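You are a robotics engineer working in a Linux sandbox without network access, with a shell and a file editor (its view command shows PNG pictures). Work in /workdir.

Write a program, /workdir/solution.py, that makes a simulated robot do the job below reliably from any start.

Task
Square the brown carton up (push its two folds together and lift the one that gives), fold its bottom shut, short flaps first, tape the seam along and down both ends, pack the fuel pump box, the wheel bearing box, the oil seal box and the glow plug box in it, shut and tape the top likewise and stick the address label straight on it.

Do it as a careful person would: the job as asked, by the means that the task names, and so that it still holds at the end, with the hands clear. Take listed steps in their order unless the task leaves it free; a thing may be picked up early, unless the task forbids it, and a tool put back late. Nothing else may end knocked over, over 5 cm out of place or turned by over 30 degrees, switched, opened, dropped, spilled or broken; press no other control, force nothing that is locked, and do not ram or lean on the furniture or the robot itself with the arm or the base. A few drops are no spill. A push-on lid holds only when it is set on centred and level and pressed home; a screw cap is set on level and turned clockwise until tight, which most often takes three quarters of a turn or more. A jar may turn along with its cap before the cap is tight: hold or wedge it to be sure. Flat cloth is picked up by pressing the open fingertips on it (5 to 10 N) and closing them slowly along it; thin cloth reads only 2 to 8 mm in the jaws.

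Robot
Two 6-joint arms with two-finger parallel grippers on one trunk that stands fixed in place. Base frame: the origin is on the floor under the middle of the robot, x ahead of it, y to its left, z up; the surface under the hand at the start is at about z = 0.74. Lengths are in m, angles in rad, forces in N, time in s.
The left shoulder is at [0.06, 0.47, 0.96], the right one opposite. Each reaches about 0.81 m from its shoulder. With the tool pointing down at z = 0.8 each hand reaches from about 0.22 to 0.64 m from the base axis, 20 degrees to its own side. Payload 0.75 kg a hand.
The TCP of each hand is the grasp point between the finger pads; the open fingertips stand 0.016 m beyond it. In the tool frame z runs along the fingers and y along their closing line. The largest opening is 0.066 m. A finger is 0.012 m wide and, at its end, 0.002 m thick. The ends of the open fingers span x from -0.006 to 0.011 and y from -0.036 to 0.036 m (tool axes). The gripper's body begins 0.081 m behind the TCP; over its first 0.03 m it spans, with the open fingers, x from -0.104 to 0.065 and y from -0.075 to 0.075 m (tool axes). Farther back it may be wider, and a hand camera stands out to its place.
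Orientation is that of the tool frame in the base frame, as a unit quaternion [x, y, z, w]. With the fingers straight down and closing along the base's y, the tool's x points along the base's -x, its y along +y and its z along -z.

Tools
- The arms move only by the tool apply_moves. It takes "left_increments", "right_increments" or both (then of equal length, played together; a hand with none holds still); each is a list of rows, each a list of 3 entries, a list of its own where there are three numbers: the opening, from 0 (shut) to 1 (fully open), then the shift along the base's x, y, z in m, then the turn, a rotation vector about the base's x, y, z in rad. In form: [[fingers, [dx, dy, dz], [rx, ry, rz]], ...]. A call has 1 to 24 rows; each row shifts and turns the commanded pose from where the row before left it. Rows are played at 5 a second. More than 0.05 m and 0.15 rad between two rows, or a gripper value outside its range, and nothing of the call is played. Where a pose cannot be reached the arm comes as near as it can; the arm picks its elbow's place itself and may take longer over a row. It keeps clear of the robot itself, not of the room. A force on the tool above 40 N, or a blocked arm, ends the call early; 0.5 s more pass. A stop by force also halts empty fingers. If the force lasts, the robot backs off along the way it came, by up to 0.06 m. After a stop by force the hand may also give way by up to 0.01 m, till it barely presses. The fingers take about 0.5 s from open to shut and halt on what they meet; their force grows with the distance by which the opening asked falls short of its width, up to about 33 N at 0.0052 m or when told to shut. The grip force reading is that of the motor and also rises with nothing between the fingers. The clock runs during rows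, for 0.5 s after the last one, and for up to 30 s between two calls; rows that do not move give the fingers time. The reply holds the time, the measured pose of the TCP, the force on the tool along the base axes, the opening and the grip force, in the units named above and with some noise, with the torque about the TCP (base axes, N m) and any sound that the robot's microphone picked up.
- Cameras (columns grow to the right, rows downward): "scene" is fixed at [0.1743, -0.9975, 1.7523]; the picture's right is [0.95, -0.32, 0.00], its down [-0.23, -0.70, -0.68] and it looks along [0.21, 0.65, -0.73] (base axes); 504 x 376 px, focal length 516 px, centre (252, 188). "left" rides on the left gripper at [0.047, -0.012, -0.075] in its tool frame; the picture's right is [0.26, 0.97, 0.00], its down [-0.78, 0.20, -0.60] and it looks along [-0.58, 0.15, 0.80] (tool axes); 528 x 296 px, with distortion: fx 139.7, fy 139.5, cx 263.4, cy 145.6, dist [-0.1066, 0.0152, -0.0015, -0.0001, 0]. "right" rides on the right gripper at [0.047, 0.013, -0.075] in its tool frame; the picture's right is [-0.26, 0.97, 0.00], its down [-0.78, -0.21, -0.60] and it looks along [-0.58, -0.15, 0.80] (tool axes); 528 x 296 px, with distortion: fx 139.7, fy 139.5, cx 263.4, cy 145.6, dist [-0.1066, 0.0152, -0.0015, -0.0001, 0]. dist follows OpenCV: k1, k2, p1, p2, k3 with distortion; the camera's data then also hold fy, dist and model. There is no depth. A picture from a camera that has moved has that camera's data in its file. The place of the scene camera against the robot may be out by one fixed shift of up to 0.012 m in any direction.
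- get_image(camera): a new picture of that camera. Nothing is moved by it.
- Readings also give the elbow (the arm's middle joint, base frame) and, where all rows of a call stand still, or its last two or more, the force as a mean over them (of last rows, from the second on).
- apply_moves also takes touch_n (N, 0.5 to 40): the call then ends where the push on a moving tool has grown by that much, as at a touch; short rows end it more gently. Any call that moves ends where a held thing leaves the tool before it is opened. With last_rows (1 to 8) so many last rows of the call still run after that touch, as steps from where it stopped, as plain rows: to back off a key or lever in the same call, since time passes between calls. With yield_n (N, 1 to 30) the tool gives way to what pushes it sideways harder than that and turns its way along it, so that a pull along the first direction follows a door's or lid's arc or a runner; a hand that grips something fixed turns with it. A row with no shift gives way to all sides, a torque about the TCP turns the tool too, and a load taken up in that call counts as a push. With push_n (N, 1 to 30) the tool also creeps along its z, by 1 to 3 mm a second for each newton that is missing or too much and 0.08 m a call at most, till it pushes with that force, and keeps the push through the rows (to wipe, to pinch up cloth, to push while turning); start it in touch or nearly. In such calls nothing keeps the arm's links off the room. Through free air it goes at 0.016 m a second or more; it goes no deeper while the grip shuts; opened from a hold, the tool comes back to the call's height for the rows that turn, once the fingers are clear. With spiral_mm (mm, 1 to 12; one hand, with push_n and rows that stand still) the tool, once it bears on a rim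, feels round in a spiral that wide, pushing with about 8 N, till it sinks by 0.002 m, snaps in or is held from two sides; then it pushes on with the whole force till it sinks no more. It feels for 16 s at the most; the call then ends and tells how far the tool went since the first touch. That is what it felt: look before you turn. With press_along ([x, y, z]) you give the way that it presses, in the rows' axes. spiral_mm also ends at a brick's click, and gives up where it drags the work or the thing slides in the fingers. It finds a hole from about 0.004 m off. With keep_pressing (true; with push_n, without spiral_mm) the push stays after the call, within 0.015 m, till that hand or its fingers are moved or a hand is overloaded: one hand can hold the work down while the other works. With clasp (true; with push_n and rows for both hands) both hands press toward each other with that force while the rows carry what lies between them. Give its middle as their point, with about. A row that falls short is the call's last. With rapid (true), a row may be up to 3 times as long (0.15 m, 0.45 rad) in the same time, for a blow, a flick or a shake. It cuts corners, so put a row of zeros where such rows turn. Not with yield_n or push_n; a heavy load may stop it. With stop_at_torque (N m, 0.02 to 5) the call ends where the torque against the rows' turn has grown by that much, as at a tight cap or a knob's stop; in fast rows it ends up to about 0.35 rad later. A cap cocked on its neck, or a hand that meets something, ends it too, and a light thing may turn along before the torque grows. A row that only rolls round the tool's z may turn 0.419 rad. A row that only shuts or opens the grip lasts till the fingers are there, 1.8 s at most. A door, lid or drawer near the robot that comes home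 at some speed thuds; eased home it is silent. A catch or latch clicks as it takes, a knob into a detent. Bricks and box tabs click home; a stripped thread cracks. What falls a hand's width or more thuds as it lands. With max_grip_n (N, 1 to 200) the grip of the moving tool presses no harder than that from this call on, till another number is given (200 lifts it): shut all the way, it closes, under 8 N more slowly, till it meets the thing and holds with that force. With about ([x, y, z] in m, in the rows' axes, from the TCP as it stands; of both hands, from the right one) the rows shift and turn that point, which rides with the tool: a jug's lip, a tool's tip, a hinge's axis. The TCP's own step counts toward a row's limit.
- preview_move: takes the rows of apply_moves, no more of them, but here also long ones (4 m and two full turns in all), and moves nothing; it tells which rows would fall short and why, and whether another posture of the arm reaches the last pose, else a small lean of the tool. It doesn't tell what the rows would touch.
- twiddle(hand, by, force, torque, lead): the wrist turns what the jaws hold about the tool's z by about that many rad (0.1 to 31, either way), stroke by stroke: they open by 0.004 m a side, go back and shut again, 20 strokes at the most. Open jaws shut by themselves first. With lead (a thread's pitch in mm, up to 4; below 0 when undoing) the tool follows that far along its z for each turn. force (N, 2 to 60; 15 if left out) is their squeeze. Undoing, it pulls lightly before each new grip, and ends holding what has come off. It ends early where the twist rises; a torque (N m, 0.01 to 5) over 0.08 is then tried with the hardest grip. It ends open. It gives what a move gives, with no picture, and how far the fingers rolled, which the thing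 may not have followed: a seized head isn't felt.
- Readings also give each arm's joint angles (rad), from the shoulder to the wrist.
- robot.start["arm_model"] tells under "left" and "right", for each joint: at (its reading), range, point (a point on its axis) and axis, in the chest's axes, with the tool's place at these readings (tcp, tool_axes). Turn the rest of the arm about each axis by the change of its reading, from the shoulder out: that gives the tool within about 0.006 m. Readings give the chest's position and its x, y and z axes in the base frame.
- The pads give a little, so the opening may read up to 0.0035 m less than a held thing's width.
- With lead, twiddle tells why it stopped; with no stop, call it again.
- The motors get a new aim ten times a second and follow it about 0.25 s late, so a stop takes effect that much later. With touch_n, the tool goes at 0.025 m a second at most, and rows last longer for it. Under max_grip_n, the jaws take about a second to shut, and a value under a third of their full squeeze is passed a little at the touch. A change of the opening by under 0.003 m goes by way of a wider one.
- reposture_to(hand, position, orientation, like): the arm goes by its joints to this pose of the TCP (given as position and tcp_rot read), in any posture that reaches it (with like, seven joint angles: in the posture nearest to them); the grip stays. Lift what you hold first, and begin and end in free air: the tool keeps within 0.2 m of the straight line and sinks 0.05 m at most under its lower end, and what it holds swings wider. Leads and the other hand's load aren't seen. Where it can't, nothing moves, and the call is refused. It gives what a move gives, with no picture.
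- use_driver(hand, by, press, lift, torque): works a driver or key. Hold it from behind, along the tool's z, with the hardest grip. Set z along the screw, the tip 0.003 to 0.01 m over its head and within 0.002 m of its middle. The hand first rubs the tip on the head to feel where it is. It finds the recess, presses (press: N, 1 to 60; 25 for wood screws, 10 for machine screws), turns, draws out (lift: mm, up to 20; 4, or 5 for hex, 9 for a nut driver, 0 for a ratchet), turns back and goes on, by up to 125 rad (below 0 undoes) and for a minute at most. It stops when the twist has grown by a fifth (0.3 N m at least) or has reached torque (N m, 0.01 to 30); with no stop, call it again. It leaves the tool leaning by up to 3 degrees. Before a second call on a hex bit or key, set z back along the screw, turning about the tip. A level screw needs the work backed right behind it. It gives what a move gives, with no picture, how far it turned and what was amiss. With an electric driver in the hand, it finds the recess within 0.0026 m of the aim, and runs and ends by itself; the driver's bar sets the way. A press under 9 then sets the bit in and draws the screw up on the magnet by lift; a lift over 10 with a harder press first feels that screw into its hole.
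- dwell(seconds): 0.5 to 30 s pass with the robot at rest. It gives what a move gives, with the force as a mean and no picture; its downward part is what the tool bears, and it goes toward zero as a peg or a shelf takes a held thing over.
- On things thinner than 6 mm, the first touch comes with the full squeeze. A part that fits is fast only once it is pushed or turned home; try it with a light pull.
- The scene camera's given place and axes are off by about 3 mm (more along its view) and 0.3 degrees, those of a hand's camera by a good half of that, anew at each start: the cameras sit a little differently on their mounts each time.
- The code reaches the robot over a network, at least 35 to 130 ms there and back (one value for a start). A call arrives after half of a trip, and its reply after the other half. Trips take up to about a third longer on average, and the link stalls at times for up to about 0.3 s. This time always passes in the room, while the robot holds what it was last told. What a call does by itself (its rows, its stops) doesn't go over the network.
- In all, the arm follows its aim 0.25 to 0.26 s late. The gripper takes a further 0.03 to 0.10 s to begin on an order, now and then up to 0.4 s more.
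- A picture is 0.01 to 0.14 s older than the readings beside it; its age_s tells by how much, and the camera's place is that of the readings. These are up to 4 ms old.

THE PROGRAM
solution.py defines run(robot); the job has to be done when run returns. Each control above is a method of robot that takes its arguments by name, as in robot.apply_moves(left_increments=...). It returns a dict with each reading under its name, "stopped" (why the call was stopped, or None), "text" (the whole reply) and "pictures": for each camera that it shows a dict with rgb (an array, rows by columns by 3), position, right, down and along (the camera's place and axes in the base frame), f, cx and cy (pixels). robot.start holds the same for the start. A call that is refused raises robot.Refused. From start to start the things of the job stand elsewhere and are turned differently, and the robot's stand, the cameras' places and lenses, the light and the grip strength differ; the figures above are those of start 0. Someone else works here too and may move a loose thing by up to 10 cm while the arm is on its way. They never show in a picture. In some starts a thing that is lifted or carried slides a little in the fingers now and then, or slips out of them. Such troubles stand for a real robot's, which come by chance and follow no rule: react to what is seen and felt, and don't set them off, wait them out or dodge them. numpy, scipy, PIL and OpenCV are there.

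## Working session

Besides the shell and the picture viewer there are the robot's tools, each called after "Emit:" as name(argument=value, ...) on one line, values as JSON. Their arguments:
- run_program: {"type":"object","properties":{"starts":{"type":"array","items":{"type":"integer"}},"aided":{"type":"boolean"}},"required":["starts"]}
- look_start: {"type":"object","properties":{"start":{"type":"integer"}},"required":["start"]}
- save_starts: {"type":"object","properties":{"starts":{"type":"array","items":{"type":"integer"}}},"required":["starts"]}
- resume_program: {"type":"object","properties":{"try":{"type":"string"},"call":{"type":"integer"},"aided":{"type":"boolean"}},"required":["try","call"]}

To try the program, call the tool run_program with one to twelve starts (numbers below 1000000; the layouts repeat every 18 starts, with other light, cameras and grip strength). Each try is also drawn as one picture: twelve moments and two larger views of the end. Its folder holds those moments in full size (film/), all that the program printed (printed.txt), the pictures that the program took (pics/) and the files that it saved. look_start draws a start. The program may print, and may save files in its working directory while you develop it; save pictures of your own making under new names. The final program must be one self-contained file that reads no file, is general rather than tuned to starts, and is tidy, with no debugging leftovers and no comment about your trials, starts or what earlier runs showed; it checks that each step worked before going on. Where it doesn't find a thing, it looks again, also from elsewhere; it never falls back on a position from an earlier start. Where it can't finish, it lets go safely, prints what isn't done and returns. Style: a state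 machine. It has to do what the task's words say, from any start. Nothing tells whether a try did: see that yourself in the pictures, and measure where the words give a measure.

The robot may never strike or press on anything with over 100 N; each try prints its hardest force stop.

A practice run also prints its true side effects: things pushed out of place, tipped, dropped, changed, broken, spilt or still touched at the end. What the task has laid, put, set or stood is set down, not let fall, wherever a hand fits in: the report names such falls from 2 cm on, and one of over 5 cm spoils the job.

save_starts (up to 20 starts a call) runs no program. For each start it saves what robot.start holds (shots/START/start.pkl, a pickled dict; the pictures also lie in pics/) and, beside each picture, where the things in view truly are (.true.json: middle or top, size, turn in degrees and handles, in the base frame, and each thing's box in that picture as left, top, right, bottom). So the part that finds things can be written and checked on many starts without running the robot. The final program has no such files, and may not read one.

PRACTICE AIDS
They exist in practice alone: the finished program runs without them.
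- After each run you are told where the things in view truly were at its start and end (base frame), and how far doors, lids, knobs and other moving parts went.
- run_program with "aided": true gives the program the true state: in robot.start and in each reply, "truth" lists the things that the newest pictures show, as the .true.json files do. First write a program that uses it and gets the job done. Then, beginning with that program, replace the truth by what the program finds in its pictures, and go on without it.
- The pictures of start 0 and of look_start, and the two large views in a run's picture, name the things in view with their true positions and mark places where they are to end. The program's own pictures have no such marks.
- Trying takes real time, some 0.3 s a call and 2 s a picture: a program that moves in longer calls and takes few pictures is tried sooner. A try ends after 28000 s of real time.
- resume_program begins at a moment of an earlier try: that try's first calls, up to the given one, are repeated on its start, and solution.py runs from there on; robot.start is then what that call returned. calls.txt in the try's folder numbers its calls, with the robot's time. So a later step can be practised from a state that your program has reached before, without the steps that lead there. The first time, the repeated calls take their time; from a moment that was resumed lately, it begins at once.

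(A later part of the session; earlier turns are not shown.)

```bash
cd /workdir; cat src/50_motion.py
```

```text
# ---------------------------------------------------------------- moving

STIFFNESS = vec(115, 240, 240, 75, 150, 30)          # N m / rad
FRICTION = rad(vec(0.27, 0.62, 0.45, 0.22, 0.25, 0.25))
UNBORNE = (4.9, 4.0, 3.0)                            # weight that sags elbow, wrist and tool
STAND = (pose((-0.11, 0, 0.6)), vec(0.56, 1.4, 0.47))


class Trouble(Exception):
    """A step did not work."""


class Arm:
    """One arm, in true coordinates: its readings corrected by the calibration."""

    def __init__(self, rig, side):
        self.rig, self.side = rig, side
        self.offsets = Unknown(np.zeros(6), rad(vec(1.2, 0.6, 0.6, 2.5, 1.8, 1.8)))
        self.trend, self.trim, self.friction = np.zeros(6), np.zeros(6), FRICTION
        self.grip = 1.0
        self.cargo = np.zeros((0, 4))                # balls that cover what is held, tool axes
        self.loads = {}                              # name: (force on the hand, point in tool axes)

    def read(self, reply):
        self.read_q = np.delete(reply[self.side + "_joint angles"], 2)
        self.width = reply[self.side + "_gripper_width"]
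        self.force = np.array(reply[self.side + "_contact_force"])

    def rest(self):
        """Takes the place where the arm is as its aim."""
        self.aim_q, self.command = self.q, forward(self.side, self.read_q)

    @property
    def q(self):
        return self.read_q + self.offsets.x

    @property
    def frame(self):
        return forward(self.side, self.q)

    @property
    def aim(self):
        return forward(self.side, self.aim_q)

    def take(self, points, radius):
        """Notes that the hand now carries something that balls round these points cover."""
        self.cargo = np.column_stack([apply(inv(self.frame), points), np.full(len(points), radius)])

    def release(self, opening):
        self.cargo, self.loads = self.cargo[:0], {}
        self.fingers(opening)

    def balls(self, q):
        held = np.column_stack([apply(forward(self.side, q), self.cargo[:, :3]), self.cargo[:, 3]])
        return np.vstack([body(self.side, q, self.width), held])

    def order(self, q):
        """The command under which the soft joints come to rest at these angles."""
        self.trend = np.clip(self.trend + (q - self.aim_q) / rad(0.25), -1, 1)
        self.aim_q = q
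        tool, points, lines = chain(self.side, q)
        forces = [(-Z * weight, point, joints)
                  for weight, point, joints in zip(UNBORNE, (points[2], points[3], place(tool)), (2, 3, 6))]
        forces += [(force, apply(tool, point), 6) for force, point in self.loads.values()]
        torque = sum((lines * np.cross(point - points, force)).sum(1) * (np.arange(6) < joints)
                     for force, point, joints in forces)
        return forward(self.side, q - self.offsets.x - torque / STIFFNESS + self.friction * self.trend + self.trim)

    def move(self, *frames, speed=0.1):
        self.rig.move({self: frames}, speed)

    def shift(self, shift, speed=0.1):
        self.move(shifted(self.aim, shift), speed=speed)

    def fingers(self, opening):
        self.grip = opening
        self.rig.play({self: [self.aim_q] * 2})

    def settle(self, along=None, tolerance=0.0012):
        """Trims the command till the arm is where it is meant to be, or so along one free direction."""
        for _ in range(4):
            shift, swing = difference(self.frame, self.aim)
            if along is not None:
                shift, swing = along * (shift @ along), np.zeros(3)
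            if norm(shift) < tolerance and norm(swing) < 0.015:
                return
            _, points, lines = chain(self.side, self.q)
            rates = np.vstack([np.cross(lines, place(self.frame) - points).T, lines.T * 0.1])
            error = np.linalg.solve(rates.T @ rates + 1e-4 * np.eye(6), rates.T @ np.r_[shift, swing * 0.1])
            error = np.clip(0.85 * error, -0.02, 0.02)
            self.trend = np.where(error * self.trend < -rad(0.12), -self.trend * 0.6, self.trend)
            friction = np.clip(self.friction + 0.4 * error * self.trend, 0.5 * FRICTION, 1.6 * FRICTION)
            self.trim += error - (friction - self.friction) * self.trend
            self.friction = friction
            self.rig.play({self: [self.aim_q]})

    def feel(self, direction, limit, force=4.0, step=0.003):
        """Steps on till something pushes back; tells whether it did."""
        self.shift(direction * step)
        free = min(-self.force @ direction, 3.0)
        for _ in range(int(limit / step)):
            if -self.force @ direction > free + force:
                return True
            self.shift(direction * step)
        return False

    def touch(self, direction, limit, what, force=4.0):
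        if not self.feel(direction, limit, force):
            raise Trouble(f"the {self.side} hand did not meet {what}")

    def press(self, force, point=Z * FINGERTIP):
        """From now on the hand pushes with this force where it is aimed."""
        before = self.loads.get("press", (np.zeros(3),))[0]
        frames = []
        for push in np.linspace(before, -np.asarray(force, float), 4)[1:]:
            self.loads["press"] = (push, point)
            frames.append(self.order(self.aim_q))
        self.rig.send({self: frames})

    def let_up(self, shift):
        """Ends a push and moves away."""
        if "press" in self.loads:
            self.press(np.zeros(3))
        self.shift(shift)

    def posture_for(self, frames, wrist=0):
        """The best posture in which to begin straight moves through the frames, and its merit.

        wrist: the side to which the wrist has to bend, if that matters; a load keeps it on its side."""
        wrist = wrist or self.aim_q[4] * len(self.cargo)

        def merit(q):
            flip = q[4] * self.aim_q[4] < 0
            room = leeway_along(self.side, q, frames[1:]) if q[4] * wrist >= 0 else -1
            return room if room < 0.03 else 1 + min(room, 0.3) - 0.01 * np.abs(q - self.aim_q).sum() - 0.05 * flip

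        return max(((q, merit(q)) for q in postures(self.side, frames[0])), key=lambda c: c[1], default=(None, -1))

    def gap_to_stand(self, frame):
        balls = body(self.side, posture_near(self.side, frame, self.aim_q), self.grip * OPENING)
        return (distance_to([STAND])(balls[:, :3]) - balls[:, 3]).min()

    def choose(self, plans):
        """Of several lists of frames, the one that the arm reaches best with room round its hand."""
        gaps = self.surroundings()

        def merit(frames):
            q, merit = self.posture_for(frames)
            if merit < 1:
                return merit - 9
            gap = min(gaps(posture_near(self.side, frame, q))[0][:BULK].min() for frame in frames)
            return merit + 20 * min(gap, 0.02)

        return max(plans, key=merit)

    def travel(self, *frames, wrist=0):
        """Goes round all obstacles to the first frame, ready to pass through the others."""
        goal, merit = self.posture_for(frames, wrist)
        if merit < 0.03:
            raise Trouble(f"the {self.side} arm does not reach {place(frames[0]).round(2)}")
        self.trim, self.friction = np.zeros(6), FRICTION
        pace = 0.6 if len(self.cargo) else 1.0
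        for q in self.route(self.aim_q, goal):
            shift = norm(place(forward(self.side, q)) - place(self.aim))
            count = int(max(shift / 0.035, np.abs(q - self.aim_q).max() / 0.11) / pace) + 2
            line = np.linspace(self.aim_q, q, count)
            while len(line) > 1:
                bent = np.abs(line[:, 4]) > 0.13                 # a straight wrist is passed by the joints
                if bent[0] and bent[1]:
                    count = np.cumprod(bent).sum()
                    self.rig.play({self: line[1:count]})
                else:
                    count = min(np.cumprod(~bent[1:]).sum() + 2, 10, len(line))
                    self.reposture(line[count - 1])
                line = line[count - 1:]

    def reposture(self, q):
        self.command = self.order(q)
        try:
            self.rig.read(self.rig.robot.reposture_to(
                hand=self.side, position=place(self.command).tolist(),
                orientation=Rotation.from_matrix(axes(self.command)).as_quat().tolist(),
                like=np.insert(q - self.offsets.x, 2, 0).tolist()))
        except self.rig.robot.Refused as refusal:
            self.rest()
            raise Trouble(f"the {self.side} arm cannot change its posture: {refusal}") from refusal

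    def surroundings(self):
        """A function that gives, for a posture, the gap round each ball of the arm."""
        distance = distance_to([STAND] + self.rig.obstacles())
        other = self.rig.left if self is self.rig.right else self.rig.right
        theirs = other.balls(other.q)

        def gaps(q):
            places, radii = np.hsplit(self.balls(q), [3])
            arm = (norm(places[:, None] - theirs[:, :3], axis=2) - theirs[:, 3]).min(1) - 0.01
            return np.min([distance(places), arm, places[:, 2] - BENCH], 0) - radii[:, 0], places

        return gaps

    def route(self, start, goal):
        """Postures between which straight moves of the joints keep clear of everything."""
        gaps = self.surroundings()
        ends = [gaps(start), gaps(goal)]

        def clear(q):
            gap, places = gaps(q)
            needed = np.min([np.minimum(g.min() + 0.2 * norm(places - p, axis=1), g + 0.02) for g, p in ends], 0)
            return (gap > np.minimum(needed, 0.035) - 0.004).all()

        def joined(a, b):
            line = np.linspace(a, b, int((np.abs(b - a) * vec(50, 50, 40, 15, 20, 12)).max()) + 3)
            return all(clear(q) for q in line[np.argsort(np.arange(len(line)) % 6, kind="stable")])

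        def length(*path):
            return norm(np.diff(path, axis=0) * vec(3, 3, 2, 1, 1, 0.6), axis=1).sum()

        if joined(start, goal):
            return [goal]
        random, pools = np.random.default_rng(0), ([start], [goal])
        for spread in (0.15, 0.25, 0.35, 0.5, 0.7, 0.9):
            for pool, a, b in zip(pools, (start, goal), (goal, start)):
                for _ in range(40):
                    q = a + (b - a) * random.random() ** 2 * 0.7
                    q += (random.normal(size=6) * vec(0.7, 0.7, 0.7, 1, 1, 1) - vec(0, 0.6, 0.3, 0, 0, 0)) * spread
                    if leeway(q) > 0.13 and q[4] * a[4] > 0 and joined(a, q):
                        pool.append(q)
            pairs = sorted(((a, b) for a in pools[0] for b in pools[1]), key=lambda p: length(start, *p, goal))
            for a, b in pairs[:100] + pairs[100::len(pairs) // 150 + 1]:
                if joined(a, b):
                    return [q for q in (a, b) if q is not start and q is not goal] + [goal]
        raise Trouble(f"no free way for the {self.side} arm")


class Rig:
    """The robot: two arms and three cameras."""

    def __init__(self, robot, obstacles):
        self.robot, self.obstacles = robot, obstacles
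        self.left, self.right = self.arms = Arm(self, "left"), Arm(self, "right")
        self.mounts = {"scene": Unknown(np.zeros(6), vec(0.007, 0.007, 0.008, 0.005, 0.005, 0.005)),
                       "left": Unknown(np.zeros(6), vec(0.0012, 0.0012, 0.002, 0.003, 0.003, 0.003)),
                       "right": Unknown(np.zeros(6), vec(0.0012, 0.0012, 0.002, 0.003, 0.003, 0.003))}
        self.sounds = []
        self.read(robot.start)
        for arm in self.arms:
            arm.rest()

    def read(self, reply):
        for arm in self.arms:
            arm.read(reply)
        self.sounds += re.findall(r"\w+", " ".join(re.findall(r"heard: (.*)", reply["text"])))

    def shot(self, camera, picture=None):
        picture = picture or self.robot.get_image(camera=camera)["pictures"][camera]
        balls = np.vstack([body(arm.side, arm.q, arm.width) for arm in self.arms])
        return Shot(picture, self.mounts[camera], balls, getattr(self, camera, None))

    def move(self, paths, speed=0.1):
        """Straight moves through frames; the hands pass their frames in step."""
        joints = {arm: [arm.aim_q] for arm in paths}
        for frames in zip(*paths.values()):
            lasts = [forward(arm.side, joints[arm][-1]) for arm in paths]
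            count = max(len(between(a, b, speed / 5, min(speed, 0.12))) for a, b in zip(lasts, frames))
            for arm, last, frame in zip(paths, lasts, frames):
                shift, swing = difference(last, frame)
                for share in np.arange(1, count + 1) / count:
                    step = pose(place(last) + shift * share, spin(swing * share) @ axes(last))
                    q = posture_near(arm.side, step, joints[arm][-1])
                    if q is None or (q < LIMITS[0]).any() or (q > LIMITS[1]).any():
                        raise Trouble(f"the {arm.side} arm does not reach {place(step).round(2)}")
                    joints[arm].append(q)
        self.play({arm: line[1:] for arm, line in joints.items()})

    def play(self, joints):
        self.send({arm: [arm.order(q) for q in line] for arm, line in joints.items()})

    def send(self, commands):
        rows = {arm.side + "_increments": [] for arm in commands}
        for frames in zip(*commands.values()):
            steps = [difference(arm.command, frame) for arm, frame in zip(commands, frames)]
            count = int(max(max(norm(shift) / 0.049, norm(swing) / 0.148) for shift, swing in steps)) + 1
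            for arm, frame, (shift, swing), line in zip(commands, frames, steps, rows.values()):
                line += [[float(arm.grip), (shift / count).tolist(), (swing / count).tolist()]] * count
                arm.command = frame
        for first in range(0, len(line), 24):
            reply = self.robot.apply_moves(**{name: line[first:first + 24] for name, line in rows.items()})
            self.read(reply)
            if reply["stopped"] or "out of reach" in reply["text"]:
                for arm in commands:
                    arm.rest()
                raise Trouble(f"a move was cut short: {reply['stopped'] or 'out of reach'}")
```

```bash
cd /workdir; cat src/10_geometry.py src/20_kinematics.py src/40_things.py
```

```text
"""Sets up, packs, tapes and labels a carton with two arms.

The program is a state machine (class Job, at the end). It rests on three layers: a model
of the arms, a fit of simple shapes to the edges in the pictures, and moves that make up
for the arms' sag and friction. Lengths are in m, forces in N, and named angles in degrees.
"""
import re
from functools import lru_cache
from itertools import product

import cv2
import numpy as np
from scipy.spatial.transform import Rotation

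# ---------------------------------------------------------------- geometry

X, Y, Z = np.eye(3)
FLAT = np.array([1.0, 1.0, 0.0])
rad, deg, norm, inv = np.radians, np.degrees, np.linalg.norm, np.linalg.inv


def vec(*values):
    return np.array(values, float)


def unit(v):
    return np.asarray(v, float) / norm(v)


def wrap(angle, period=360.0):
    return (angle + period / 2) % period - period / 2


def heading(angle):
    return vec(np.cos(rad(angle)), np.sin(rad(angle)), 0)


def azimuth(v):
    return deg(np.arctan2(v[1], v[0]))


def spin(rotvec):
    return cv2.Rodrigues(np.asarray(rotvec, float))[0]


def rotvec(matrix):
    return Rotation.from_matrix(matrix).as_rotvec()


def yawed(angle):
    return spin(Z * rad(angle))


def pose(place=(0, 0, 0), axes=np.eye(3)):
    matrix = np.eye(4)
    matrix[:3, :3], matrix[:3, 3] = axes, place
    return matrix


def place(frame):
    return frame[:3, 3].copy()


def axes(frame):
    return frame[:3, :3].copy()


def shifted(frame, shift):
    return pose(place(frame) + shift, axes(frame))


def turned(frame, turn, centre):
    """The frame after a turn (a matrix) about a point."""
    return pose(centre + turn @ (place(frame) - centre), turn @ axes(frame))


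def apply(frame, points):
    return np.asarray(points, float) @ frame[:3, :3].T + frame[:3, 3]


def difference(start, end):
    """Shift and rotation vector that lead from one frame to another."""
    return place(end) - place(start), rotvec(axes(end) @ axes(start).T)


def between(start, end, step, turn):
    """Evenly spaced frames that lead to the end, the start left out."""
    shift, swing = difference(start, end)
    count = int(np.ceil(max(norm(shift) / step, norm(swing) / turn, 1e-9)))
    return [pose(place(start) + shift * k / count, spin(swing * k / count) @ axes(start))
            for k in range(1, count + 1)]


def pointing(fingers, closing):
    """Tool axes from the direction of the fingers and, roughly, their closing line."""
    z = unit(fingers)
    y = unit(closing - z * (closing @ z))
    return np.column_stack([np.cross(y, z), y, z])


def leaning(toward, tilt, roll=0.0):
    """Tool axes with the fingers swung out of the vertical toward an azimuth."""
    return yawed(toward) @ spin(-Y * rad(tilt)) @ np.diag([-1.0, 1, -1]) @ yawed(roll)


def facing(tool, camera_side):
    """The same grip, rolled by half a turn if that brings the camera to the given side."""
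    return tool if tool[:, 0] @ camera_side > 0 else tool @ yawed(180)


# ---------------------------------------------------------------- the arms' model

SIDES = {"left": -1.0, "right": 1.0}
SHOULDERS = {"left": vec(0.06, 0.47, 0.96), "right": vec(0.06, -0.47, 0.96)}
UPPER_ARM, CRANK, FOREARM, HAND = np.hypot(0.3, 0.06), np.arctan2(0.06, 0.3), 0.3, 0.2
LIMITS = np.array([[-3.054, -1.815, 0.035, -3.054, -1.832, -3.054],
                   [3.054, 1.221, 3.106, 3.054, 2.199, 3.054]])
OPENING, FINGERTIP = 0.066, 0.016
BULK = 30                                            # so many of an arm's balls come before its fingers


def chain(side, q):
    """The tool's frame, with a point on each joint's axis and that axis."""
    sign, frame, points, lines = SIDES[side], np.eye(3), [SHOULDERS[side]] * 2, []
    for joint, line in enumerate((Z * sign, Y, Y, Z * sign, Y, Z * sign)):
        lines.append(frame @ line)
        frame = frame @ spin(line * q[joint])
        if joint == 1:
            points.append(points[0] + frame @ vec(0.06, 0, 0.3))
        elif joint == 2:
            points += [points[2] + frame[:, 2] * FOREARM] * 3
    return pose(points[3] + frame[:, 2] * HAND, frame), np.array(points), np.array(lines)


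def forward(side, q):
    return chain(side, q)[0]


def postures(side, tool):
    """The joint angles that give a tool frame, limits aside: none, or one for each wrist."""
    sign, wrist = SIDES[side], place(tool) - tool[:3, 2] * HAND - SHOULDERS[side]
    cosine = (wrist @ wrist - UPPER_ARM ** 2 - FOREARM ** 2) / (2 * UPPER_ARM * FOREARM)
    if abs(cosine) > 1:
        return []
    swing, bend = np.arctan2(wrist[1], wrist[0]), np.arccos(cosine)
    lean = (np.arctan2(norm(wrist[:2]), wrist[2])
            - np.arctan2(FOREARM * np.sin(bend), UPPER_ARM + FOREARM * cosine))
    m = (spin(Z * swing) @ spin(Y * (lean + bend))).T @ axes(tool)
    return [vec(sign * swing, lean - CRANK, bend + CRANK, sign * np.arctan2(k * m[1, 2], k * m[0, 2]),
                k * np.arccos(np.clip(m[2, 2], -1, 1)), sign * np.arctan2(k * m[2, 1], -k * m[2, 0]))
            for k in (1, -1)]


def posture_near(side, tool, q):
    found = [q + wrap(other - q, 2 * np.pi) for other in postures(side, tool)]
    return min(found, key=lambda other: np.abs(other - q).sum(), default=None)


def leeway(q):
    """How far a posture is from the joint limits and from a straight wrist or elbow."""
    return min((q - LIMITS[0]).min(), (LIMITS[1] - q).min(), abs(q[4]), q[2] - CRANK)


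def leeway_along(side, q, frames):
    """The least leeway on straight moves through the frames; below 0 where they fail."""
    least, last = leeway(q), forward(side, q)
    for frame in frames:
        for step in between(last, frame, 0.03, 0.1):
            q = posture_near(side, step, q)
            if q is None or least < 0:
                return -1.0
            least = min(least, leeway(q))
        last = frame
    return least


def body(side, q, width):
    """Balls (x, y, z, radius) that cover the arm and its hand."""
    tool, points, _ = chain(side, q)
    balls = [(0, y, -0.096, 0.03) for y in np.linspace(-0.055, 0.055, 5)]
    balls += [(0.05, 0, -0.085, 0.025), (-0.045, 0, -0.12, 0.028), (-0.085, 0, -0.125, 0.033),
              (0, 0, -0.14, 0.038), (0, 0, -0.2, 0.045)]
    balls += [(k * 0.014, j * (width / 2 + 0.022), -0.07, 0.016) for k in (1, -1) for j in (1, -1)]
    for z, radius in ((0.011, 0.005), (0.002, 0.007), (-0.01, 0.009), (-0.025, 0.012),
                      (-0.043, 0.016), (-0.065, 0.02)):
        balls += [(0, k * (width / 2 + radius * 0.8), z, radius) for k in (1, -1)]
    balls = np.array(balls)
    balls[:, :3] = apply(tool, balls[:, :3])
    links = np.vstack([np.linspace(points[1], points[2], 8), np.linspace(points[2], points[3], 8)])
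    return np.vstack([np.column_stack([links, np.full(len(links), 0.04)]), balls])


# ---------------------------------------------------------------- the things of the job

BENCH = 0.74
BOXES = {"fuel pump box": ("red", (0.085, 0.052, 0.04)),
         "wheel bearing box": ("blue", (0.056, 0.056, 0.024)),
         "oil seal box": ("green", (0.052, 0.052, 0.032)),
         "glow plug box": ("yellow", (0.095, 0.028, 0.028))}


def block_faces(frame, size):
    sides = (axes(frame) * size).T
    corner = place(frame) - sides.sum(0) / 2
    return np.array([(corner + sides[i] * k, sides[i - 1], sides[i - 2]) for i in range(3) for k in (0, 1)])


def block_edges(frame, size):
    sides = (axes(frame) * size).T
    corner = place(frame) - sides.sum(0) / 2
    return np.array([corner + sides[i - 1] * j + sides[i - 2] * k + np.outer((0, 1), sides[i])
                     for i in range(3) for j in (0, 1) for k in (0, 1)])


def distance_to(blocks):
    """A function that gives for points how far they are from the nearest block."""
    views, halves = np.array([inv(b[0]) for b in blocks]), np.array([b[1] / 2 for b in blocks])

    def distance(points):
        over = np.abs(np.einsum("bij,nj->nbi", views[:, :3, :3], points) + views[:, :3, 3]) - halves
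        return (norm(np.maximum(over, 0), axis=2) + np.minimum(over.max(2), 0)).min(1)

    return distance


def outline(corners):
    return np.stack([corners, np.roll(corners, -1, 0)], 1)


def circle(centre, radius, count=14):
    return outline(np.array([centre + heading(360 * k / count) * radius for k in range(count)]))


def patch(width, depth, centre=(0, 0), count=4):
    """Points all over a rectangle."""
    share = (np.arange(count) + 0.5) / count - 0.5
    return np.array([(a * width, b * depth) for a in share for b in share]) + centre


def border(width, depth, centre=(0, 0), count=5):
    """Points along the sides of a rectangle."""
    share = np.linspace(-0.5, 0.5, count)
    return np.array([(a * width, b * depth) for a in share for b in share if 0.5 in (abs(a), abs(b))]) + centre


class Thing(Unknown):
    """Something that stands on a level surface: its numbers are x, y and its turn.

    parts: middle and size of the blocks that cover it.
    probes: colour, height, points and weight of the spots by which it is recognised."""
    symmetry, parts, probes = 360, (), ()

    def __init__(self, name):
        super().__init__(np.zeros(3))
        self.name, self.floor, self.found = name, BENCH, False

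    def frame(self):
        return pose((*self.x[:2], self.floor), yawed(self.x[2]))

    def blocks(self):
        return [(self.frame() @ pose(centre), vec(*size)) for centre, size in self.parts]

    def edges(self):
        return np.concatenate([block_edges(*block) for block in self.blocks()])

    def faces(self):
        return np.concatenate([block_faces(*block) for block in self.blocks()])


class Box(Thing):
    def __init__(self, name):
        super().__init__(name)
        colour, size = BOXES[name]
        self.size, self.parts = vec(*size), [((0, 0, size[2] / 2), size)]
        self.symmetry = 90 if size[0] == size[1] else 180
        self.probes = [(colour, size[2] * 0.7, patch(*size[:2]), 1.3),
                       (colour, size[2] * 0.7, border(size[0] + 0.024, size[1] + 0.024), -1.0)]


class FlatCarton(Thing):
    """x runs from the fold of the upper short wall to the other fold, y toward the top flaps."""
    parts = [((0, 0, 0.0045), (0.367, 0.2516, 0.009))]
    probes = [("tan", 0.008, np.vstack([patch(0.33, 0.2), border(0.35, 0.23, count=8)]), 1.0),
              ("tan", 0.008, border(0.4, 0.28, count=8), -1.0)]

    def edges(self):
        top = outline(np.array([(-0.1835, -0.1258, 0.0065), (0.184, -0.1258, 0.014),
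                                (0.184, 0.1258, 0.014), (-0.1835, 0.1258, 0.0065)]))
        slots = [[(x, k * 0.052, 0.01), (x, k * 0.123, 0.01)] for x in (-0.0375, -0.0313) for k in (1, -1)]
        return apply(self.frame(), np.concatenate([top, top * FLAT, slots]))

    def faces(self):
        return block_faces(self.frame() @ pose(Z * 0.003), vec(0.367, 0.25, 0.006))


class Feeder(Thing):
    """The label on its feeder. The origin lies under the label's middle; its free edge is at -y."""
    LABEL = vec(0.076, 0.114)
    HEIGHT = 0.075
    parts = [((0, 0.03, 0.036), (0.119, 0.106, 0.072)), ((0, 0, HEIGHT), (*LABEL, 0.001))]
    probes = [("white", HEIGHT, patch(*LABEL), 1.0), ("white", HEIGHT, border(0.1, 0.14), -1.0),
              ("dark", 0.07, np.vstack([patch(0.01, 0.06, (x, 0)) for x in (-0.05, 0.05)]), 0.3)]

    def edges(self):
        label = np.array([(i, j, 0) for i, j in ((1, 1), (1, -1), (-1, -1), (-1, 1))]) * (*self.LABEL, 0) / 2
        casing = np.delete(block_edges(*self.blocks()[0]), 2, 0)
        return np.concatenate([casing, apply(self.frame(), outline(label + Z * self.HEIGHT))])


class Leaflet(Thing):
    """A sheet that leans back toward +y."""
    parts = [((0, 0.0126 * k, 0.022 + 0.044 * k), (0.42, 0.193 - 0.0252 * k, 0.044)) for k in range(6)]
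    SHEET = np.array([(-0.21, -0.0965, 0), (0.21, -0.0965, 0), (0.21, 0.055, 0.262), (-0.21, 0.055, 0.262)])
    probes = [("white", 0.015, patch(0.41, 0, (0, -0.089), 6), 0.5),
              ("white", 0.13, patch(0.41, 0, (0, -0.021), 6), 0.5),
              ("brown", 0.0, patch(0.41, 0.02, (0, -0.115), 6), 0.5),
              ("white", 0.03, np.array([(-0.24, -0.08), (0.24, -0.08)]), -0.4)]

    def edges(self):
        return apply(self.frame(), outline(self.SHEET))

    def faces(self):
        a, b, _, d = apply(self.frame(), self.SHEET)
        return np.array([(a, b - a, d - a)])


class Gun(Thing):
    """The tape gun on its side: x runs to its nose, and the roller stands out toward -y."""
    HANDLE, ROLL, ROLLER = vec(-0.0865, -0.017, 0.029), vec(0.0378, 0.009, 0.029), vec(0.142, -0.051, 0.029)
    parts = [(HANDLE, (0.129, 0.0215, 0.031)), (ROLL, (0.11, 0.11, 0.05)), ((0.125, -0.035, 0.029), (0.058, 0.056, 0.056))]
    probes = [("red", 0.04, patch(0.12, 0.014, HANDLE[:2]), 0.5), ("red", 0.054, patch(0.04, 0.04, ROLL[:2]), 0.4),
              ("orange", 0.053, circle(ROLL, 0.047)[:, 0, :2], 0.4), ("red", 0.04, border(0.15, 0.06, HANDLE[:2]), -0.4)]

    def edges(self):
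        rings = [circle(self.ROLL + Z * 0.024, 0.055), circle(self.ROLL + Z * 0.024, 0.0377)]
        return np.concatenate([block_edges(*self.blocks()[0]), apply(self.frame(), np.concatenate(rings))])

    def faces(self):
        core = block_faces(self.frame() @ pose(self.ROLL), vec(0.085, 0.085, 0.046))
        return np.concatenate([block_faces(*self.blocks()[0]), core])


class HeldGun(Gun):
    """The tape gun in the jaws. Its numbers are a shift of the grip and a turn about it."""
    GRIP = vec(-0.048, -0.017, 0.029)

    def __init__(self, arm, slant):
        super().__init__("tape gun")
        self.arm, self.x = arm, vec(0, 0, 0, 0, slant + 5, 0)

    def hold(self):
        """Its frame in the tool's axes."""
        return pose(axes=spin(X * np.pi)) @ pose(self.x[:3], spin(rad(self.x[3:]))) @ pose(-self.GRIP)

    def frame(self):
        return self.arm.frame @ self.hold()

    def edges(self):
        return np.concatenate([super().edges(), apply(self.frame(), circle(self.ROLL - Z * 0.024, 0.055))])


LEFT, NEAR, RIGHT, FAR = range(4)
UPPER, LOWER = 0, 1
LENGTH, WIDTH, CARD, FLAP = 0.22, 0.15, 0.0035, 0.076
HINGES = vec(0.0505, 0.047, 0.0505, 0.047)


class Carton(Unknown):
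    """The carton as four hinged walls with eight flaps.

    Its x runs along the LEFT wall toward the NEAR one, its z toward the UPPER flaps.
    Numbers: a shift and a turn of its frame, the angle between LEFT and FAR, the flaps' angles."""
    name, floor = "carton", None

    def __init__(self, base, corner):
        super().__init__(np.r_[np.zeros(6), corner, np.zeros(8)])
        self.base, self.hanging = base, True

    def anchor(self):
        """What its shift and turn refer to: the rim of the flap by which it hangs, else its middle."""
        if not self.hanging:
            return np.eye(4)
        hinge = heading(self.x[6]) * WIDTH / 2 + Y * CARD / 2 + Z * HINGES[RIGHT]
        return pose(hinge, spin(X * rad(self.flaps[UPPER, RIGHT]))) @ pose(Z * FLAP)

    def frame(self):
        return self.base @ pose(self.x[:3], spin(rad(self.x[3:6]))) @ inv(self.anchor())

    def put(self, frame):
        self.base, self.x[:6] = frame @ self.anchor(), 0

    @property
    def flaps(self):
        return self.x[7:].reshape(2, 4)

    def walls(self):
        """For each wall its middle, its direction, its outward normal and its length."""
        frame, slant = self.frame(), heading(self.x[6])
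        along = np.array([X, slant, -X, -slant]) @ axes(frame).T
        out = np.cross(along, frame[:3, 2])
        lengths = vec(LENGTH, WIDTH, LENGTH, WIDTH)
        middles = place(frame) + np.roll(along * lengths[:, None], 1, 0) / 2 + out * CARD / 2
        return middles, along, out, lengths

    def flap_point(self, wall, reach=FLAP, along=0.0, angle=None, end=UPPER):
        middles, directions, out, _ = self.walls()
        up = self.frame()[:3, 2] * (1 - 2 * end)
        angle = rad(self.flaps[end, wall] if angle is None else angle)
        return (middles[wall] + directions[wall] * along + up * HINGES[wall]
                + (up * np.cos(angle) - out[wall] * np.sin(angle)) * reach)

    def near(self, wall, inward, height, along=0.0):
        """A point given from the middle of an UPPER flap's hinge."""
        _, directions, out, _ = self.walls()
        return self.flap_point(wall, 0) - out[wall] * inward + Z * height + directions[wall] * along

    def faces(self):
        middles, along, out, lengths = self.walls()
        up, angles = self.frame()[:3, 2], rad(self.flaps)[..., None]
        full, narrow = along * (lengths[:, None] + CARD), along * (lengths[:, None] - 0.004)
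        faces = [np.stack([middles - full / 2 - np.outer(HINGES, up), full, np.outer(HINGES, up) * 2], 1)]
        for end, way in enumerate((up, -up)):
            reach = (way * np.cos(angles[end]) - out * np.sin(angles[end])) * FLAP
            faces.append(np.stack([middles - narrow / 2 + np.outer(HINGES, way), narrow, reach], 1))
        return np.concatenate(faces)

    def edges(self):
        """Four wall corners, then for each flap its hinge, its two sides and its rim."""
        corner, a, b = self.faces().swapaxes(0, 1)
        sides = [(corner, corner + a), (corner, corner + b), (corner + a, corner + a + b), (corner + b, corner + a + b)]
        sides = np.array(sides).transpose(2, 0, 1, 3)
        return np.concatenate([sides[:4, 1], sides[4:].reshape(-1, 2, 3)])

    def blocks(self):
        corner, a, b = self.faces().swapaxes(0, 1)
        frames = [pose(c + (p + q) / 2, np.column_stack([unit(p), unit(q), unit(np.cross(p, q))]))
                  for c, p, q in zip(corner, a, b)]
        return [(frame, vec(norm(p), norm(q), 0.008)) for frame, p, q in zip(frames, a, b)]


def top_view(shots, colour, grid):
    """How much of a colour the pictures show at each point of a grid."""
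    values, seen = np.array([shot.look_at(shot.colour(colour), grid) for shot in shots], np.float32).swapaxes(0, 1)
    return ((values * seen).sum(0) + 0.05) / (seen.sum(0) + 0.2)


def bench_edge(shots):
    """The x of the bench's near edge."""
    x, y = np.meshgrid(np.arange(0.12, 0.4, 0.003), np.linspace(-0.5, 0.15, 60))
    grid = np.dstack([x, y, np.full_like(x, BENCH)])
    values, seen = np.array([shot.look_at(shot.colour("brown"), grid) for shot in shots], float).swapaxes(0, 1)
    return x[0, np.argmax(np.cumsum(((0.45 - values) * seen).sum((0, 1))))]


def sightings(thing, shots, others, centre, radius, cell=0.004):
    """For each turn of a thing, the place where its colours suit best, the best first."""
    steps = np.arange(-radius - 0.25, radius + 0.25, cell)
    x, y = np.meshgrid(centre[0] + steps[(centre[0] + steps > 0.05) & (centre[0] + steps < 1.0)], centre[1] + steps)
    views = [top_view(shots, colour, np.dstack([x, y, np.full_like(x, thing.floor + height)]))
             for colour, height, _, _ in thing.probes]
    allowed = (np.hypot(x - centre[0], y - centre[1]) < radius) & (x > 0.2) & (x < 0.92)
    for frame, size in (block for other in others if other.floor == thing.floor for block in other.blocks()):
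        local = apply(inv(frame), np.dstack([x, y, x]))
        allowed &= (np.abs(local[..., :2]) > size[:2] / 2 + min(thing.parts[0][1][:2]) * 0.4).any(2)
    found = []
    for turn in np.arange(0, thing.symmetry, 6.0):
        match = 0
        for view, (_, _, points, weight) in zip(views, thing.probes):
            cells = np.rint(points @ yawed(turn)[:2, :2].T / cell).astype(int)
            half = np.abs(cells).max()
            kernel = np.zeros((2 * half + 1,) * 2, np.float32)
            np.add.at(kernel, (cells[:, 1] + half, cells[:, 0] + half), weight / len(cells))
            match = match + cv2.filter2D(view, -1, kernel, borderType=cv2.BORDER_REPLICATE)
        best = np.argmax(np.where(allowed, match, -9))
        found.append((float(match.flat[best]), vec(x.flat[best], y.flat[best], turn)))
    return sorted(found, key=lambda sighting: -sighting[0])


def locate(thing, shots, others=(), centre=(0.5, -0.15), radius=0.62):
    """Finds a thing by its colours and lays it on its edges. Tells whether it was found."""
    before, trials = thing.x.copy(), []
    apart = 20 if isinstance(thing, Box) else 100
    for match, x in sightings(thing, shots, others, centre, radius):
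        if match > 0.35 and len(trials) < 6 and all(abs(wrap(x[2] - t[1], thing.symmetry)) > apart for t in trials):
            thing.x = x.copy()
            thing.believe(vec(0.008, 0.008, 8 if isinstance(thing, Box) else 4))
            support = fit([thing], shots, [thing], (10,), others).support()
            trials.append((min(match, 1) ** 0.25 * support.sum() / (len(support) + 5), x[2], thing.x.copy()))
    thing.quality, _, x = max(trials, key=lambda trial: trial[0], default=(0, 0, before))
    thing.x = x if thing.quality > 0.33 else before
    return thing.quality > 0.33


def calibrate(rig, things, shots):
    """Finds the things, and with them the errors of the joints' readings and of the cameras' mounts."""
    carton, scene = things[0], [shot for shot in shots if not shot.side]
    hands = [shot for shot in shots if shot.side]
    carton.found = locate(carton, scene) or locate(carton, hands)
    if not carton.found:
        return
    carton.believe(vec(0.012, 0.012, 1))
    for arm in rig.arms:
        fit([carton], [shot for shot in hands if shot.side == arm.side], [carton, arm.offsets], (26, 12))
    plays, offsets = [shot.play for shot in hands], [arm.offsets for arm in rig.arms]
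    fit([carton], hands, [carton, *offsets], (14,))
    fit([carton], scene, [rig.mounts["scene"]], (14,))
    for thing in things[1:]:
        thing.found = locate(thing, shots, [other for other in things if other.found and other is not thing])
    known = [thing for thing in things if thing.found]
    for thing in known:
        thing.believe(vec(0.02, 0.02, 5))
    fit(known, shots, [*known, *offsets], (8,))
    for _ in range(3):
        evidence = fit(known, shots, [*known, *offsets, *plays, *rig.mounts.values()], ())
    return evidence
```

```bash
cd /workdir; cat dev/harness.py dev/mk2.sh dev/x3.py dev/t1.py dev/shown.sh dev/dry2.py dev/tile.py dev/ana.py; ls src; cat src/00*
```

```text
# ======== DEV HARNESS ========
import pickle, os, builtins, time, traceback, json, sys
_LOG=open('log.txt','w')
def log(*a): builtins.print(*a,file=_LOG,flush=True)
def fm(v,d=0): return '('+','.join(f'{x:.{d}f}' for x in v)+')'
def mm(v): return fm(np.asarray(v)*1000)
class Spy:
    def __init__(s,robot,n=0):
        s.r=robot; s.n=n; s.start=robot.start; s.Refused=robot.Refused; s.last=robot.start; s.truth={}; s.rig=None; s.calls=[]; s.verbose=False; s.deep=0; s.tc=None; s.seen={}
        s.note(robot.start)
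    def note(s,r):
        s.fresh={t['name']:t for t in r.get('truth',[]) or []}; s.truth.update(s.fresh)
    def __getattr__(s,name):
        if name not in('apply_moves','get_image','reposture_to','dwell','preview_move'): raise AttributeError(name)
        f=getattr(s.r,name)
        def call(**k):
            try: r=f(**k)
            except s.Refused as e: log('   REFUSED',name,str(e)[:200]); raise
            s.n+=1
            if name=='get_image':
                s.note(r); c=k['camera']
                pickle.dump((c,r['pictures'][c],r.get('truth'),{a:v for a,v in s.last.items() if a not in('pictures','truth')}),open(f'p{s.n:04d}.pkl','wb'))
            else:
                s.last=r
                for l in r['text'].split('\n'):
                    if not re.match(r"(time_s|left_|right_|chest |(left|right) joints allow|heard: rip)",l): log(f'      NOTE #{s.n}',l[:220])
                if s.rig:
                    for a in s.rig.arms:
                        if name=='reposture_to' and k['hand']==a.side or a.side+'_increments' in k:
                            s.calls.append((s.n,name,a.side,a.command,a.trend.copy(),a.trim.copy(),a.aim_q-a.offsets.x,dict(a.loads),np.delete(r[a.side+'_joint angles'],2),r[a.side+'_contact_force'],r[a.side+'_torque'],r['time_s']))
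            return r
        return call
def show(tag,*arms):
    for a in arms:
        sh,sw=difference(a.aim,a.frame); log(f'{tag} #{SPY.n} {a.side[0]} {mm(place(a.frame))} e{mm(sh)} r{fm(deg(sw))} F{fm(a.force)} w{a.width*1000:.1f} lee{leeway(a.q):.2f}')
class _P(pickle.Pickler):
    def persistent_id(s,o):
        if isinstance(o,Spy): return 'SPY'
        if isinstance(o,type) and globals().get(o.__name__) is o: return o.__name__
class _U(pickle.Unpickler):
    def persistent_load(s,n): return globals()[n]
WALLS=('front','right','back','left')
def terr(t):
    n={'tape gun':'red tape gun'}.get(t.name,t.name); d=SPY.truth.get(n)
    if isinstance(t,FlatCarton):
        if 'brown carton back wall' not in SPY.truth or 'brown carton left wall' not in SPY.truth: return '?'
        a,b=[np.array(SPY.truth[f'brown carton {n} wall']['centre']) for n in('left','back')]; u=unit((b-a)*FLAT); x=vec(*(a+u*0.11)[:2],azimuth(u))
    elif d is None: return '?'
    else: x=vec(*d['centre'][:2],d['yaw'])
    return '(%.0f,%.0f,%.0f)'%(*(t.x-x)[:2]*1000,wrap((t.x-x)[2],t.symmetry))
def true_carton(things,guess=None):
    """true carton in its own numbering: UPPER = bottom flaps"""
    from scipy.optimize import least_squares
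    c=Carton(np.eye(4),SPY.__dict__.get('th',2.0)); c.hanging=False; c.x[7:]=SPY.__dict__.get('fl',0); parts=[]
    for n,t in things.items():
        w=n.split()
        if n=='brown carton' and 'centre' in t: parts.append((0,None,t))
        elif n.startswith('brown carton') and 'now' in t:
            k=WALLS.index(w[2])
            if w[3]=='wall': parts.append((k,None,t)); c.x[6]=180-t['now'] if k==2 else t['now']
            else: e=int(w[3]=='top'); parts.append((k,e,t)); c.flaps[e,k]=t['now']
    SPY.th,SPY.fl=c.x[6],c.x[7:].copy()
    if len(parts)<3: return None
    def res(x):
        c.put(pose(x[:3],spin(x[3:]))); m=c.walls()[0]
        return np.concatenate([(m[k] if e is None else c.flap_point(k,FLAP/2,end=e))-t['centre'] for k,e,t in parts])
    best=min((least_squares(res,np.r_[parts[0][2]['centre'],r]) for r in (vec(1.2,-1.2,-1.2),vec(0,0,2.5),vec(1.5,2.6,0))),key=lambda r:r.cost); res(best.x); c.n=len(parts)
    return c
def cstr(c):
    f=c.frame(); return f"o{mm(place(f))} az{azimuth(f[:3,0]):.0f} w{fm(f[:3,2],2)} th{c.x[6]:.0f} U{fm(c.flaps[0])} L{fm(c.flaps[1])}"
def truth(tag='',*cams):
    d={}
    for c in cams or ('scene',): SPY.get_image(camera=c); d.update(SPY.fresh)
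    c=true_carton(d); log(f'   TRUTH {tag} #{SPY.n}',c and cstr(c)); return c
def mark(job,state):
    with open(f'job_{SPY.n}.pkl','wb') as f: _P(f).dump((job,state,SPY.truth))
    log(f"=== {state} at call {SPY.n} t={SPY.last['time_s']:.0f} cpu={time.process_time()-T0:.0f}")
    pickle.dump(SPY.calls,open('calls.pkl','wb'))
def begin(robot):
    global SPY,T0
    T0=time.process_time(); SPY=Spy(robot)
    if os.path.exists('/workdir/dev/resume.txt'):
        t,n=open('/workdir/dev/resume.txt').read().split(); SPY.n=int(n)
        job,state,SPY.truth=_U(open(f'/workdir/runs/{t}/job_{n}.pkl','rb')).load()
    else:
        pickle.dump(robot.start,open('start.pkl','wb')); job,state=Job(SPY),'survey'
    SPY.rig=job.rig; return job,state
def report(job):
    log('  ',' '.join(f"{t.name[:4]} {getattr(t,'quality',0):.2f}{terr(t)}" for t in job.things)); log('  ',*[fm(deg(a.offsets.x),1) for a in job.rig.arms])

def cerr(job):
    """tracker against truth"""
    c=job.carton; t=true_carton(SPY.seen)
    if t is None: return 'no truth'
    if getattr(job,'flipped',False):
        t.put(t.frame()@pose(axes=spin(X*np.pi))); t.x[6]=180-t.x[6]; t.x[7:]=t.flaps[::-1][:,[2,1,0,3]].ravel().copy()
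    if t.frame()[:3,0]@c.frame()[:3,0]<0: t.put(t.frame()@pose(axes=spin(Z*np.pi))); t.x[7:]=t.flaps[:,[2,3,0,1]].ravel().copy()
    sh,sw=difference(t.frame(),c.frame()); SPY.tc=t
    return f"{cstr(t)} | q{getattr(c,'quality',0):.2f} e{mm(sh)} r{fm(deg(sw))} th{c.x[6]-t.x[6]:+.0f} U{fm(c.flaps[0]-t.flaps[0])}"
def instrument():
    look,follow,again=Job.look,Job.follow,Job.find_again
    def look2(s,*cams):
        out=[]
        for c in cams: out+=look(s,c); SPY.seen.update(SPY.fresh)
        SPY.shots=out; return out
    def follow2(s,*a,**k):
        c=s.carton; prior=(c.frame(),c.x[6:].copy()); r=follow(s,*a,**k); log(f'  follow #{SPY.n}',cerr(s))
        t=getattr(SPY,'tc',None); SPY.seen={}
        with open(f'f{SPY.n:04d}.pkl','wb') as f: _P(f).dump((prior,a,k,t and (t.frame(),t.x[6:].copy()),[(x.rgb,) for x in []],[(a.offsets.x,) for a in s.rig.arms],{n:m.x for n,m in s.rig.mounts.items()}))
        return r
    def again2(s,t,*a,**k):
        d=again(s,t,*a,**k); SPY.seen={}; log(f'  again #{SPY.n} {t.name} moved {d*1000:.0f} q{t.quality:.2f} at{mm(t.x[:2])}{t.x[2]:.0f} err{terr(t)}'); return d
    Job.look,Job.follow,Job.find_again=look2,follow2,again2
    def wrapm(name):
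        f=getattr(Arm,name)
        def g(s,*a,**k):
            top=not getattr(SPY,'deep',0); SPY.deep=getattr(SPY,'deep',0)+1
            try: r=f(s,*a,**k)
            finally: SPY.deep-=1
            if top and SPY.verbose: show(f'    {name}:{sys._getframe(1).f_lineno-Job.__init__.__code__.co_firstlineno}',s)
            return r
        setattr(Arm,name,g)
    for n in ('move','shift','fingers','settle','feel','touch','press','travel','let_up','release'): wrapm(n)
def steps(robot,stop=(),verbose=(),skip=None):
    job,state=begin(robot); instrument(); state=skip or state
    try:
        while hasattr(job,state) and state not in stop:
            SPY.verbose=state in verbose; nx=getattr(job,state)()
            if state=='survey': SPY.seen={}; report(job); log('   edge',job.edge)
            state=nx; mark(job,state)
    except Trouble as e:
        log('TROUBLE',state,e); show('',*job.rig.arms); truth('trouble','scene','left','right')
    if job.rig.sounds: log('sounds',set(job.rig.sounds))
    return job

def gunerr(job):
    t=SPY.seen.get('red tape gun'); g=job.held_gun; f=g.frame()
    if not t: return 'gun not seen'
    c=np.array(t['centre']); h=np.array(t['handles'][0]); ec=c-apply(f,(0,0,0.029)); eh=h-apply(f,Gun.HANDLE-X*0.007)
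    r=apply(f,Gun.ROLLER)+ec+(ec-eh)*1.5; tc=true_carton(SPY.seen) if len(SPY.seen)>3 else None
    cf=(tc or job.carton).frame() if not getattr(job,'flipped',False) else job.carton.frame(); l=apply(inv(cf),r)-Z*0.0523
    return f"x{mm(g.x[:3])}{fm(g.x[3:])} truth-est centre{mm(axes(job.carton.frame()).T@ec)} handle{mm(axes(job.carton.frame()).T@eh)} tilt{t.get('tilt')} roller in carton{mm(l)} "+(cstr(tc) if tc else '')
def gunlog(job,tag):
    job.look('left','scene'); log('   GUN',tag,f'#{SPY.n}',gunerr(job),job.rig.sounds.count('rip'),set(job.rig.sounds)); SPY.seen={}
_fg=Job.follow_gun
def _fg2(s,*a,**k):
    r=_fg(s,*a,**k); log(f'  follow_gun #{SPY.n}',gunerr(s)); SPY.seen={}
    for i,x in enumerate(SPY.shots): sketch(x,[s.held_gun],f'gun{SPY.n}_{i}.png',s.standing())
    return r
Job.follow_gun=_fg2
def sketch(shot,things,name,others=(),sc=2):
    ev=Evidence(things,[shot],[],5,others); im=cv2.resize(shot.rgb[...,::-1],None,fx=sc,fy=sc,interpolation=cv2.INTER_CUBIC)
    for u,s in zip(ev.pixels,ev.support() if len(ev.edge) else []): cv2.circle(im,tuple(np.round((u+0.5)*sc-0.5).astype(int)),1,(0,255,0) if s>0.5 else (255,0,255),-1)
    cv2.imwrite(name,im)
#!/bin/bash
# mk2.sh exp.py [try call]
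cd /workdir; cat src/[0-9]*.py dev/harness.py dev/$1 > solution.py; python3 -m py_compile solution.py
if [ -n "$2" ]; then echo "$2 $3" > dev/resume.txt; else rm -f dev/resume.txt; fi
def run(robot): steps(robot,verbose=('shut','take_gun','tape','put_gun_back'))
def run(robot):
    job,state=begin(robot); instrument(); SPY.verbose=True
    carton,left,right=job.carton,job.left,job.right; end=LENGTH/2+CARD
    across=carton.frame()[:3,1]
    def roller(a,h,l,y=0): return shifted(job.roller_at(a,h,l),across*y)
    def rips(tag): log('   ',tag,job.rig.sounds, 'T',fm(SPY.last['right_torque'],2)); job.rig.sounds.clear()
    right.travel(roller(-end - 0.05, -0.04, -8), roller(-end, 0.01, -8), roller(0, 0.01, 20), roller(end, 0.01, 42))
    job.follow_gun(vec(0.002, 0.001, 0.002, 2, 4, 3))
    right.move(roller(-end - 0.03, -0.07, -8)); right.settle(); rips('before')
    for pre in (0.008,0.02,0.032):
        right.move(roller(-end+pre,-0.07,-8),speed=0.04); rips(f'pre {pre}')
    gunlog(job,'pressed')
    for h in (-0.05,-0.03,-0.01):
        right.move(roller(-end+0.032,h,-8),speed=0.04); rips(f'up {h}')
    gunlog(job,'up')
    right.move(roller(-end-0.03,-0.01,-8),speed=0.04); rips('off')
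    right.move(roller(-end-0.05,0.06,-8),speed=0.06); rips('away')
    right.move(roller(-end-0.03,0.10,10,0.08),speed=0.06); rips('away')
    # look at the far wall
    try:
        job.put_gun_back()
        p=carton.near(FAR,-0.10,0.0)
        right.travel(pose(p,leaning(150,20))); job.look('right')
    except Trouble as e: log('TROUBLE',e)
#!/bin/bash
# logs of all starts of the last run call
cd /workdir/runs; n=$(ls | tail -1 | cut -d_ -f1)
for d in ${n}_*; do echo "##### $d"; grep -E "${3:-.}" $d/log.txt | cut -c1-${2:-170} | tail -n ${1:-60}; tail -n 3 $d/printed.txt | cut -c1-200; done
"""kinematic dry run: python dry2.py layouts... ; perfect tracking, no vision"""
import glob,json,pickle,sys,time,os,traceback
exec(''.join(open(f).read() for f in sorted(glob.glob('/workdir/src/[0-9]*.py'))))
_o=open('/workdir/dev/offl.py').read().split('\n'); exec('\n'.join(_o[2:]))
WORLD=pickle.load(open('/workdir/dev/world.pkl','rb')) if os.path.exists('/workdir/dev/world.pkl') else {}
class St: pass
def note(rig,arms):
    for a in arms:
        a.read_q=a.aim_q.copy(); a.width=max(a.grip*OPENING,getattr(a,'fakew',0.0024))
        St.lee[a.side]=min(St.lee[a.side],leeway(a.aim_q))
    b=[a.balls(a.aim_q) for a in rig.arms]
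    e=[x[:42] for x in b] if St.state in('square_up','flip','stand_up') else b
    St.gap=min(St.gap,(norm(e[0][:,None,:3]-e[1][:,:3],axis=2)-e[0][:,None,3]-e[1][:,3]).min())
    if St.state in('square_up','stand_up'): b=e
    d=distance_to([STAND]); St.stand=min(St.stand,min((d(x[:,:3])-x[:,3]).min() for x in b))
    j=St.job; ts=[t for t in j.standing() if t is not j.carton and t is not j.flat and t is not getattr(j,'target',None)]
    for t in ts:
        d=distance_to(t.blocks()); g=min((d(x[:,:3])-x[:,3]).min() for x in b)
        if g<St.th[0]: St.th=(g,t.name[:4])
def play(s,joints):
    for qs in zip(*joints.values()):
        for a,q in zip(joints,qs): a.aim_q=np.array(q)
        note(s,joints); St.rows+=1
Rig.play=play; Rig.send=lambda s,c:None
def rep(s,q): s.aim_q=q; s.read_q=q.copy(); St.rep+=1
Arm.reposture=rep; Arm.settle=lambda *a,**k:None
def feel(s,d,limit,*a,**k): s.shift(d*limit*0.45); return True
Arm.feel=feel
Job.follow=lambda *a,**k:None; Job.find_again=lambda *a,**k:0.0; Job.look=lambda *a:[]
if os.path.exists('/workdir/dev/drypatch.py'): exec(open('/workdir/dev/drypatch.py').read())
def dry(k,verbose):
    st=pickle.load(open(f'/workdir/shots/{k}/start.pkl','rb')); job=St.job=Job(Fake(st)); th=truth_of(k); job.rig.robot.dwell=lambda **k:st
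    job.eye=np.array(st['pictures']['scene']['position']); job.edge=bench_edge([job.rig.shot('scene',st['pictures']['scene'])])
    for t in job.things:
        x=true_x(t,th); x=WORLD.get(k,{}).get(t.name) if x is None else x
        t.found=True; t.x=np.array(x if x is not None else (0.5,-0.55,8) if t is job.gun else (0.79,-0.2,-90),float)
    for a in job.rig.arms: a.aim_q=a.read_q=a.posture_for([pose((0.36,-0.27*SIDES[a.side],1.03),leaning(0,10))])[0]
    state='lay_out'; out=f'{k} edge {job.edge:.3f}: '; n=0
    while hasattr(job,state) and n<60:
        St.lee={'left':9,'right':9}; St.gap=St.stand=9; St.th=(9,''); St.rep=St.rows=0; St.state=state; n+=1
        try: nx=getattr(job,state)()
        except Trouble as e: out+=f'\n   !! {state}: {e} line {[f.lineno for f in traceback.extract_tb(e.__traceback__)][1]}'; break
        if verbose or min(St.lee.values())<0.08 or St.gap<0.012 or St.stand<0.0 or St.th[0]<0.008:
            out+=f"\n   {state}: lee {min(St.lee['left'],1):.2f} {min(St.lee['right'],1):.2f} arms {min(St.gap,1)*1000:.0f} stand {min(St.stand,1)*1000:.0f} {St.th[1]} {min(St.th[0],1)*1000:.0f} rep {St.rep} rows {St.rows}"
        if nx=='fold_short' and state=='stand_up': out+=f' at {mm(place(job.carton.frame())[:2])} flat {mm(job.flat.x[:2])}'
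        state=nx
    print(out,flush=True)
if __name__=='__main__':
    v='-v' in sys.argv
    for k in [int(a) for a in sys.argv[1:] if a!='-v'] or range(18): dry(k,v)
#!/usr/bin/env python3
import sys,cv2,numpy as np,os
# tile.py out cols scale files...
out,cols,sc=sys.argv[1],int(sys.argv[2]),float(sys.argv[3])
ims=[]
for f in sys.argv[4:]:
    crop=None
    if '@' in f: f,c=f.split('@'); crop=list(map(int,c.split(',')))
    im=cv2.imread(f)
    if crop: im=im[crop[1]:crop[3],crop[0]:crop[2]]
    im=cv2.resize(im,None,fx=sc,fy=sc,interpolation=cv2.INTER_CUBIC if sc>1 else cv2.INTER_AREA)
    cv2.putText(im,os.path.basename(f)[:-4],(3,14),0,0.5,(0,255,255),1)
    ims.append(im)
h=max(i.shape[0] for i in ims); w=max(i.shape[1] for i in ims)
rows=(len(ims)+cols-1)//cols
g=np.zeros((rows*h,cols*w,3),np.uint8)
for k,im in enumerate(ims): g[k//cols*h:k//cols*h+im.shape[0],k%cols*w:k%cols*w+im.shape[1]]=im
cv2.imwrite('/workdir/v/'+out+'.png',g)
import sys
import glob,pickle,os
src=''.join(open(f).read() for f in sorted(glob.glob('/workdir/src/[0-9]*.py')))
h=open('/workdir/dev/harness.py').read().replace("_LOG=open('log.txt','w')","_LOG=sys.stdout")
exec(src+h)
class U(_U):
    def persistent_load(s,n): return None if n=='SPY' else globals()[n]
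def loadjob(run,n): return U(open(f'/workdir/runs/{run}/job_{n}.pkl','rb')).load()[0]
def lastjob(run,n): return loadjob(run,max(k for k in (int(os.path.basename(f)[4:-4]) for f in glob.glob(f'/workdir/runs/{run}/job_*.pkl')) if k<=n))
def shot_of(job,run,n):
    c,pic,tr,rd=pickle.load(open(f'/workdir/runs/{run}/p{n:04d}.pkl','rb')); rd=dict(rd); rd['text']=''; job.rig.read(rd); return job.rig.shot(c,pic)
def draw(shot,things,name,sc=2,others=()):
    ev=Evidence(things,[shot],[],5,others); im=cv2.resize(shot.rgb[...,::-1],None,fx=sc,fy=sc,interpolation=cv2.INTER_CUBIC)
    for u,s in zip(ev.pixels,ev.support() if len(ev.edge) else []): cv2.circle(im,tuple(np.round((u+0.5)*sc-0.5).astype(int)),1,(0,255,0) if s>0.5 else (255,0,255),-1)
    cv2.imwrite(name,im)
def truecarton(run,n):
    f=pickle.load(open(f'/workdir/runs/{run}/f{n:04d}.pkl','rb'))
    t=Carton(np.eye(4),0); t.x[6:]=f[3][1]; t.hanging=False; t.put(f[3][0]); return t
10_geometry.py
20_kinematics.py
30_vision.py
40_things.py
50_motion.py
60_job.pycat: 'src/00*': No such file or directory
```

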